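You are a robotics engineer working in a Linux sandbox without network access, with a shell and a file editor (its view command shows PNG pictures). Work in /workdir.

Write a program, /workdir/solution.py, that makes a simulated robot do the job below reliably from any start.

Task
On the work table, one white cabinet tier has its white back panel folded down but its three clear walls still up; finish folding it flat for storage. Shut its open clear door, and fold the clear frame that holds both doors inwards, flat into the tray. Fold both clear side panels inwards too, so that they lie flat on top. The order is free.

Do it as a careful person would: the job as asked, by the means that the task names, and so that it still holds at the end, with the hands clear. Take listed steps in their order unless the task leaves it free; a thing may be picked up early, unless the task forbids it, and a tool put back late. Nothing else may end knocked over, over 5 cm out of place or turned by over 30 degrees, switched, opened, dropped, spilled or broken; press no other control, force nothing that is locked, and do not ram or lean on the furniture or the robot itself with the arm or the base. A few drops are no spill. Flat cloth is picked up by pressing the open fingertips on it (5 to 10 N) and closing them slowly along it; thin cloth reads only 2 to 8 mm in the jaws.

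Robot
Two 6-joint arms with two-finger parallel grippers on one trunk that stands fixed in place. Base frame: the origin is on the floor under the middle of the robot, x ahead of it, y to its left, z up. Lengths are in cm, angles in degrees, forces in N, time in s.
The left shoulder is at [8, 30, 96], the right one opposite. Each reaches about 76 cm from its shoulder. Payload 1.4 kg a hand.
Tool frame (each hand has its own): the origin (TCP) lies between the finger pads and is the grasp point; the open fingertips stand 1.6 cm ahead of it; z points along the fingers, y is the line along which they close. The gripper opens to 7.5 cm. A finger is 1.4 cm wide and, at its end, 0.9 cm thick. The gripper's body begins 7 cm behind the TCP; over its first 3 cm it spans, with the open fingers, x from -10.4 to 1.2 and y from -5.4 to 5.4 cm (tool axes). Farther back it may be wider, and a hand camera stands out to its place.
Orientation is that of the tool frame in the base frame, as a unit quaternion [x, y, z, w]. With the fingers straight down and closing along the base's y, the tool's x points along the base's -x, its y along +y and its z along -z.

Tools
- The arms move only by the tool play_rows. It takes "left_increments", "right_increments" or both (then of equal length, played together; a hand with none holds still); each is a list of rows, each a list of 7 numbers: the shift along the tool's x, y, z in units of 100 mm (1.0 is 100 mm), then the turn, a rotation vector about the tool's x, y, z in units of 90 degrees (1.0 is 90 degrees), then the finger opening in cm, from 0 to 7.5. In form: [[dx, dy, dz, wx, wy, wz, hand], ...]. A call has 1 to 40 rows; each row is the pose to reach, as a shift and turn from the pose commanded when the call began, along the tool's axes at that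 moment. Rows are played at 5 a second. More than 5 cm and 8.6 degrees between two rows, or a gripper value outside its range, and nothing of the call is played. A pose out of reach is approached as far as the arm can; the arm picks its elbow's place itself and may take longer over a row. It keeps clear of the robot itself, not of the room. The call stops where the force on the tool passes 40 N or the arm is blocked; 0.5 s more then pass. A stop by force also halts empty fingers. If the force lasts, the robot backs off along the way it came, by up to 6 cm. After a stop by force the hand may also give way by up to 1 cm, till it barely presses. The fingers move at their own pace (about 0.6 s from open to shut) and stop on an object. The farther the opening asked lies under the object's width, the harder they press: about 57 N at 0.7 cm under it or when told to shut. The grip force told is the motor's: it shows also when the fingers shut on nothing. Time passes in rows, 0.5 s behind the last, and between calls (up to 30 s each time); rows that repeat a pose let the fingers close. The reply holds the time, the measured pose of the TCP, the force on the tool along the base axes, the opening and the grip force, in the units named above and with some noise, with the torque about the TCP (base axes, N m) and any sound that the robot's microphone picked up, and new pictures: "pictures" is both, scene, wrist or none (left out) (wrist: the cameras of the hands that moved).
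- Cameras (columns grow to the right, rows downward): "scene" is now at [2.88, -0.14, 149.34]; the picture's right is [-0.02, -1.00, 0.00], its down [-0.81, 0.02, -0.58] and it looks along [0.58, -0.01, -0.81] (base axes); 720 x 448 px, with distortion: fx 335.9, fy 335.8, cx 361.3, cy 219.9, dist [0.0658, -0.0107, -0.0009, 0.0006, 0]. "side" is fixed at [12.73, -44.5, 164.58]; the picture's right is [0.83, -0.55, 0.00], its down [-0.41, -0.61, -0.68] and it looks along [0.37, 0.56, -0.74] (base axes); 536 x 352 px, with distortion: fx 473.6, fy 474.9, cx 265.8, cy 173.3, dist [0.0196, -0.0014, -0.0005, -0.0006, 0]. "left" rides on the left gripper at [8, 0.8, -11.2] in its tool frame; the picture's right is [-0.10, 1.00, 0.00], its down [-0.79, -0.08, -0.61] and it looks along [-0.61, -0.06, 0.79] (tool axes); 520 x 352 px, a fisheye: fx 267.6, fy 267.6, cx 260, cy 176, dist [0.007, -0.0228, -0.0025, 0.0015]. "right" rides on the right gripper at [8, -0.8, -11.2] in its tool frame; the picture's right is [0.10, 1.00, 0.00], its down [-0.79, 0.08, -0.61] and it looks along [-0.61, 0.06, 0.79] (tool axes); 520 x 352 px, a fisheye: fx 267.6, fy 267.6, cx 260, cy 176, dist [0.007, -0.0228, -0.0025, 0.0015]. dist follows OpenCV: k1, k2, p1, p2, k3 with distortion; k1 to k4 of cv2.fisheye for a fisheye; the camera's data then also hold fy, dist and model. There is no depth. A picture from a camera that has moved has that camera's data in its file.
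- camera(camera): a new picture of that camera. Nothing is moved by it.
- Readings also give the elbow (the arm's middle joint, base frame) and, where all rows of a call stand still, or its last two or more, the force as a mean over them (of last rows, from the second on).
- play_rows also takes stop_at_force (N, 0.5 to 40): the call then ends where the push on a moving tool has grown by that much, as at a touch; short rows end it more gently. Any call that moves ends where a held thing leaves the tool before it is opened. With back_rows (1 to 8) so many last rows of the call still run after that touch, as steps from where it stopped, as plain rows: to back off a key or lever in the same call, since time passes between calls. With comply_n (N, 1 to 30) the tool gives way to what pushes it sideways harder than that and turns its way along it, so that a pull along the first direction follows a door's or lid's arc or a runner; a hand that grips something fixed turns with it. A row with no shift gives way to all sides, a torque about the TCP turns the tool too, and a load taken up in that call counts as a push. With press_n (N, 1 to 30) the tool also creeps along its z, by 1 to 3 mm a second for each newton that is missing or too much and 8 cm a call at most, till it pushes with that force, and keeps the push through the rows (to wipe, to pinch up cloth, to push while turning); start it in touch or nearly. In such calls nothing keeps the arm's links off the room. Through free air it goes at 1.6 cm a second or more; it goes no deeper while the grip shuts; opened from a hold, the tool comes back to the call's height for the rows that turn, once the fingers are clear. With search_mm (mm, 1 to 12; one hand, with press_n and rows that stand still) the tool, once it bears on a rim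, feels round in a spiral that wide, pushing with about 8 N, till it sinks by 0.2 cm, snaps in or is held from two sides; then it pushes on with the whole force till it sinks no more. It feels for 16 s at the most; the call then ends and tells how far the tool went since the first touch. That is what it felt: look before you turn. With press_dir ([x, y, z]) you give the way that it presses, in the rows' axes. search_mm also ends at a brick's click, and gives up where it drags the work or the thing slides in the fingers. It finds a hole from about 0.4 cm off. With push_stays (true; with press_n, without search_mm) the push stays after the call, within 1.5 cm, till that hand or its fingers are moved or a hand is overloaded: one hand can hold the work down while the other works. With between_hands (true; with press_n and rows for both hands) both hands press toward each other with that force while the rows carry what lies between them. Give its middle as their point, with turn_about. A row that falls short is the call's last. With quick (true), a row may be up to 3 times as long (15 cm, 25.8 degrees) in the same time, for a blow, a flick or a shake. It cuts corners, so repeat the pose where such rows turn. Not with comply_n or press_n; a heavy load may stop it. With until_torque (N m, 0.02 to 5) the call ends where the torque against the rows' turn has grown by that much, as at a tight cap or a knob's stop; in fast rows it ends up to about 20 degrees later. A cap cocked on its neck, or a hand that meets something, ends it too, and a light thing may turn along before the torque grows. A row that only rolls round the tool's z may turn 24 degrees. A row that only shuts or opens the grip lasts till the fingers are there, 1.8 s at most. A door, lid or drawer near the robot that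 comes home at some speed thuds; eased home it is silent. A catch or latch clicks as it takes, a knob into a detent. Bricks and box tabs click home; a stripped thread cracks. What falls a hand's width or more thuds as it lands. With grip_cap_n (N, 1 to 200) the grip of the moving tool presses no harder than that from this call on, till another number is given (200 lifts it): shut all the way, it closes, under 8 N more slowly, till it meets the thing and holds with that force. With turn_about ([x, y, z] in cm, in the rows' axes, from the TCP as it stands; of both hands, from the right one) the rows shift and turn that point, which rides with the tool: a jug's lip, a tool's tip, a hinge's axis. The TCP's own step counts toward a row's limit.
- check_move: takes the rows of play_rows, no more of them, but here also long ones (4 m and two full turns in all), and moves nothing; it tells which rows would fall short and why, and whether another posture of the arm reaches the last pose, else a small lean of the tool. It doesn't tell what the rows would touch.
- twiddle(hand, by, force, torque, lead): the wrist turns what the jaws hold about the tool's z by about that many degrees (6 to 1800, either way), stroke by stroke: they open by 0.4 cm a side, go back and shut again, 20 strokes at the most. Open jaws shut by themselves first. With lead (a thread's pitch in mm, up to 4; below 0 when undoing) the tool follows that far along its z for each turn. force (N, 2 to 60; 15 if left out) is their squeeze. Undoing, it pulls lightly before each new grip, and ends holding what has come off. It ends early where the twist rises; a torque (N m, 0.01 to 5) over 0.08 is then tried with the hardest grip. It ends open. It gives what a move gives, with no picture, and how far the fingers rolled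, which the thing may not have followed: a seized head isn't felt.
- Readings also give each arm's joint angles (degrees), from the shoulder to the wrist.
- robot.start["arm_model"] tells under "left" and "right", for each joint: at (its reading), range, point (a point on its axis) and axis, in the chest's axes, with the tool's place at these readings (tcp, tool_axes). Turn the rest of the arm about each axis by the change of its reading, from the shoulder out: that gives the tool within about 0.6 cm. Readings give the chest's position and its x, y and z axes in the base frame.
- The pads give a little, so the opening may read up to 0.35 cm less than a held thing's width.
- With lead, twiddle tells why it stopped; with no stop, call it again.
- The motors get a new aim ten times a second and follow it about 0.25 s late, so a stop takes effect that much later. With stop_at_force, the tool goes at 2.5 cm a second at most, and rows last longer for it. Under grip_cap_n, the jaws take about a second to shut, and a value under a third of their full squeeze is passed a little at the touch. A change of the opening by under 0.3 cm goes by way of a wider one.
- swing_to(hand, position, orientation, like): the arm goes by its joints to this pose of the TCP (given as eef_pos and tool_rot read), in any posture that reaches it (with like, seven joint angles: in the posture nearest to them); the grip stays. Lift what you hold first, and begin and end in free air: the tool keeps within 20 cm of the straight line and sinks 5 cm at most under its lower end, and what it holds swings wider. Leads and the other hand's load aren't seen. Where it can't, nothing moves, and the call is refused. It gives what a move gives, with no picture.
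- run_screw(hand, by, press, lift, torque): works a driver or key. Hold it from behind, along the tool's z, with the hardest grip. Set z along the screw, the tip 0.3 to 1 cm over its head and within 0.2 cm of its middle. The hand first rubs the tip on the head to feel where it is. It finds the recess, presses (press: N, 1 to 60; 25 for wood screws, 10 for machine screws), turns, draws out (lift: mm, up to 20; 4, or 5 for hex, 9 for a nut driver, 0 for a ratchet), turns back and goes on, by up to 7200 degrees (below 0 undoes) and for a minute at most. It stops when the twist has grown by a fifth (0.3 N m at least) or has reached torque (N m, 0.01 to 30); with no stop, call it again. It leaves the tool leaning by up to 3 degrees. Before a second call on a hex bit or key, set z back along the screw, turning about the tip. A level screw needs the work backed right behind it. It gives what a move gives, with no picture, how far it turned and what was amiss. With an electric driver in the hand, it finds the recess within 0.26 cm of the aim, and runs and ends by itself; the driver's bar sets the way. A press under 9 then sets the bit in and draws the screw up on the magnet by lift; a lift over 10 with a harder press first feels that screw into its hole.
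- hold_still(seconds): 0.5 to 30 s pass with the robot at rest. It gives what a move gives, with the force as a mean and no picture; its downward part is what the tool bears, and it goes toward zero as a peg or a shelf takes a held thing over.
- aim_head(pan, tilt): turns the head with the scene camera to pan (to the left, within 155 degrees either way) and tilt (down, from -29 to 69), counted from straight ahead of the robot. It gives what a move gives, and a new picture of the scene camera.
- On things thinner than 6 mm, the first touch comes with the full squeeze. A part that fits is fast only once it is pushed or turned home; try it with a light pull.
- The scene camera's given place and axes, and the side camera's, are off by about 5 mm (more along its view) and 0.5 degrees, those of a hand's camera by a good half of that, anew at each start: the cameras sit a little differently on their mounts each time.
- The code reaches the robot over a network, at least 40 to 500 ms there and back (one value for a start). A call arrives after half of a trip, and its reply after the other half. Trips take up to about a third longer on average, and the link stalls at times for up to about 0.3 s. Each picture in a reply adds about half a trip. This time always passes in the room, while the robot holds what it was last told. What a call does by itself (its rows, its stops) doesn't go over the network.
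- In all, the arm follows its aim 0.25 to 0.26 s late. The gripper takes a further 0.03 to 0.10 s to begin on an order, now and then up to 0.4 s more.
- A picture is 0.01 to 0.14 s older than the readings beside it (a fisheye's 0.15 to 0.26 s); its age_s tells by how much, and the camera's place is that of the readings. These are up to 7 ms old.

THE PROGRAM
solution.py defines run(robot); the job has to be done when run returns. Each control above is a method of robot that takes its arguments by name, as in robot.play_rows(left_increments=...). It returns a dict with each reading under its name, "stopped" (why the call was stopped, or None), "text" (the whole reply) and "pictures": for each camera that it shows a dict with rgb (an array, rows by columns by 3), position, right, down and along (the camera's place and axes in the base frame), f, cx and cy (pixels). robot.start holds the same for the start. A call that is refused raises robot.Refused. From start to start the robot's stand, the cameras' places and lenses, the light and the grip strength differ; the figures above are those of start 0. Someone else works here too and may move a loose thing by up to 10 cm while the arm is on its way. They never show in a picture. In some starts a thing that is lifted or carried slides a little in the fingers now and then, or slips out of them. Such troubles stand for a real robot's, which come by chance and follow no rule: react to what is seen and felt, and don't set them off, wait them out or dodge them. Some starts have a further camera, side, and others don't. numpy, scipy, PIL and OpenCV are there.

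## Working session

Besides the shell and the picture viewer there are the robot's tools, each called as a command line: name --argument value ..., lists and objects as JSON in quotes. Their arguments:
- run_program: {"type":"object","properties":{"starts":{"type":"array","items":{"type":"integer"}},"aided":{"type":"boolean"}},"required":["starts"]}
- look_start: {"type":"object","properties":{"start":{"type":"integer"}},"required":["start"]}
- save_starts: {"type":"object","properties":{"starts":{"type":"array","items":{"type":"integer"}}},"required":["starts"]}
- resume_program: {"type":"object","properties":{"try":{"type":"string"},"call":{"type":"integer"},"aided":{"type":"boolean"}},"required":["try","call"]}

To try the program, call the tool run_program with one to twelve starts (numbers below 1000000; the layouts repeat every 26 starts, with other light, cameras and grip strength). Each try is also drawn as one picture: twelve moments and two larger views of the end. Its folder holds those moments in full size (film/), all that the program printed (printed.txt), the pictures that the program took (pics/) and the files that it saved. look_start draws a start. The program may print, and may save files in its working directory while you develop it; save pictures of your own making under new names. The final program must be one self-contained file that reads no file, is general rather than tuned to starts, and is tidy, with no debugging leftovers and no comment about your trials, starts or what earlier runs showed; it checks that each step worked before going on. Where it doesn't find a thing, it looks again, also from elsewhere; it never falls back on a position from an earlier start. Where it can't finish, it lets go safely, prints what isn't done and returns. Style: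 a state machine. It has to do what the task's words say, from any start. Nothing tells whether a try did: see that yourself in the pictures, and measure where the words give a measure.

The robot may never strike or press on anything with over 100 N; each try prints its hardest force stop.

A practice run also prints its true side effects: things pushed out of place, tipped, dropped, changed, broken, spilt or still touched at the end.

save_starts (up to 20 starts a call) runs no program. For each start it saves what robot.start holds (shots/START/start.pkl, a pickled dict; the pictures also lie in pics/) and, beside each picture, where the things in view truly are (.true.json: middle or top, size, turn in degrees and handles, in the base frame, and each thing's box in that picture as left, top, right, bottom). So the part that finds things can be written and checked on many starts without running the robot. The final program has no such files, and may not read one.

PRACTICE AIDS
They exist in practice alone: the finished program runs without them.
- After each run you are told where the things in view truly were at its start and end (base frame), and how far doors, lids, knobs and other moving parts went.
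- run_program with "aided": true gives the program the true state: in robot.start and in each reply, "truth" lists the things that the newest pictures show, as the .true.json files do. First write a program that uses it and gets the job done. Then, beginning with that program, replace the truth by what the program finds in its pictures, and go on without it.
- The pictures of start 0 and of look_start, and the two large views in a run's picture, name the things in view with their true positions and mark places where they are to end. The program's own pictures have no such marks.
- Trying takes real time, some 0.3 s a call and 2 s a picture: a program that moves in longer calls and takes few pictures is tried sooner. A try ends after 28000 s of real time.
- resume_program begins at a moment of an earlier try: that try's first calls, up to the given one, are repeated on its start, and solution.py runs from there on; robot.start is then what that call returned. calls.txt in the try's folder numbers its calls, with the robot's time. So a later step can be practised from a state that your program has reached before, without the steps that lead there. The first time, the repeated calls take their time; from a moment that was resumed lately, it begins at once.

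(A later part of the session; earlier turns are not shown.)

View /workdir/v/ends.png

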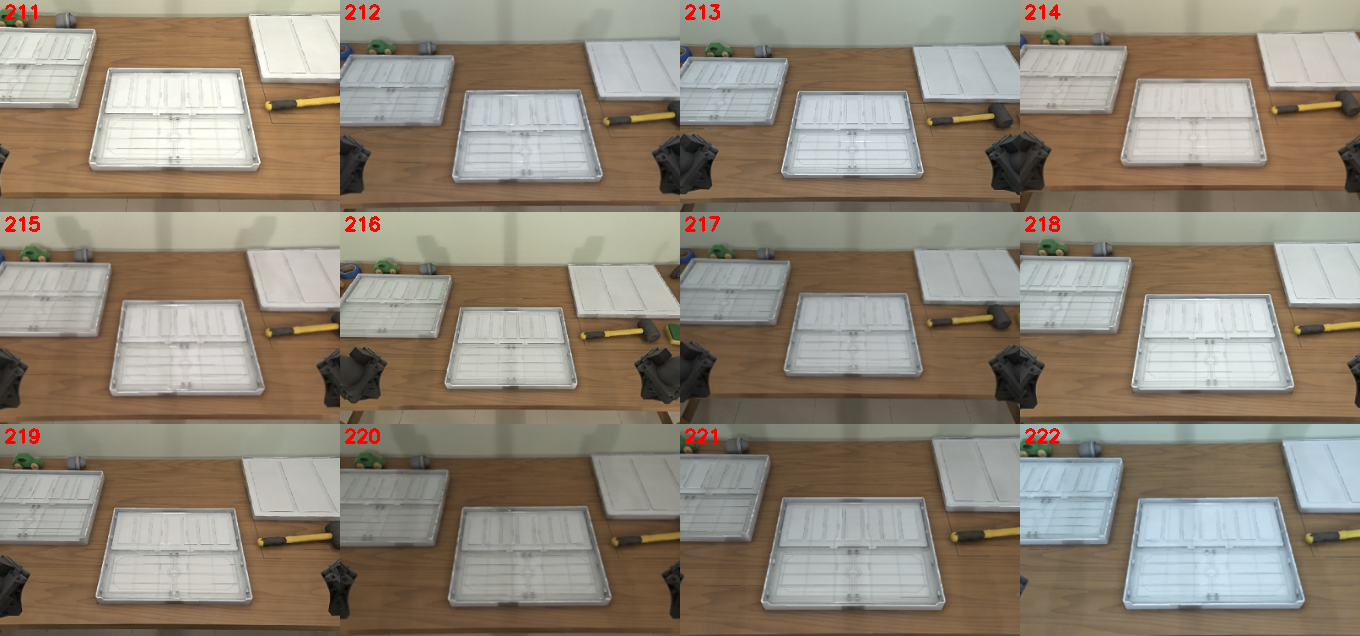

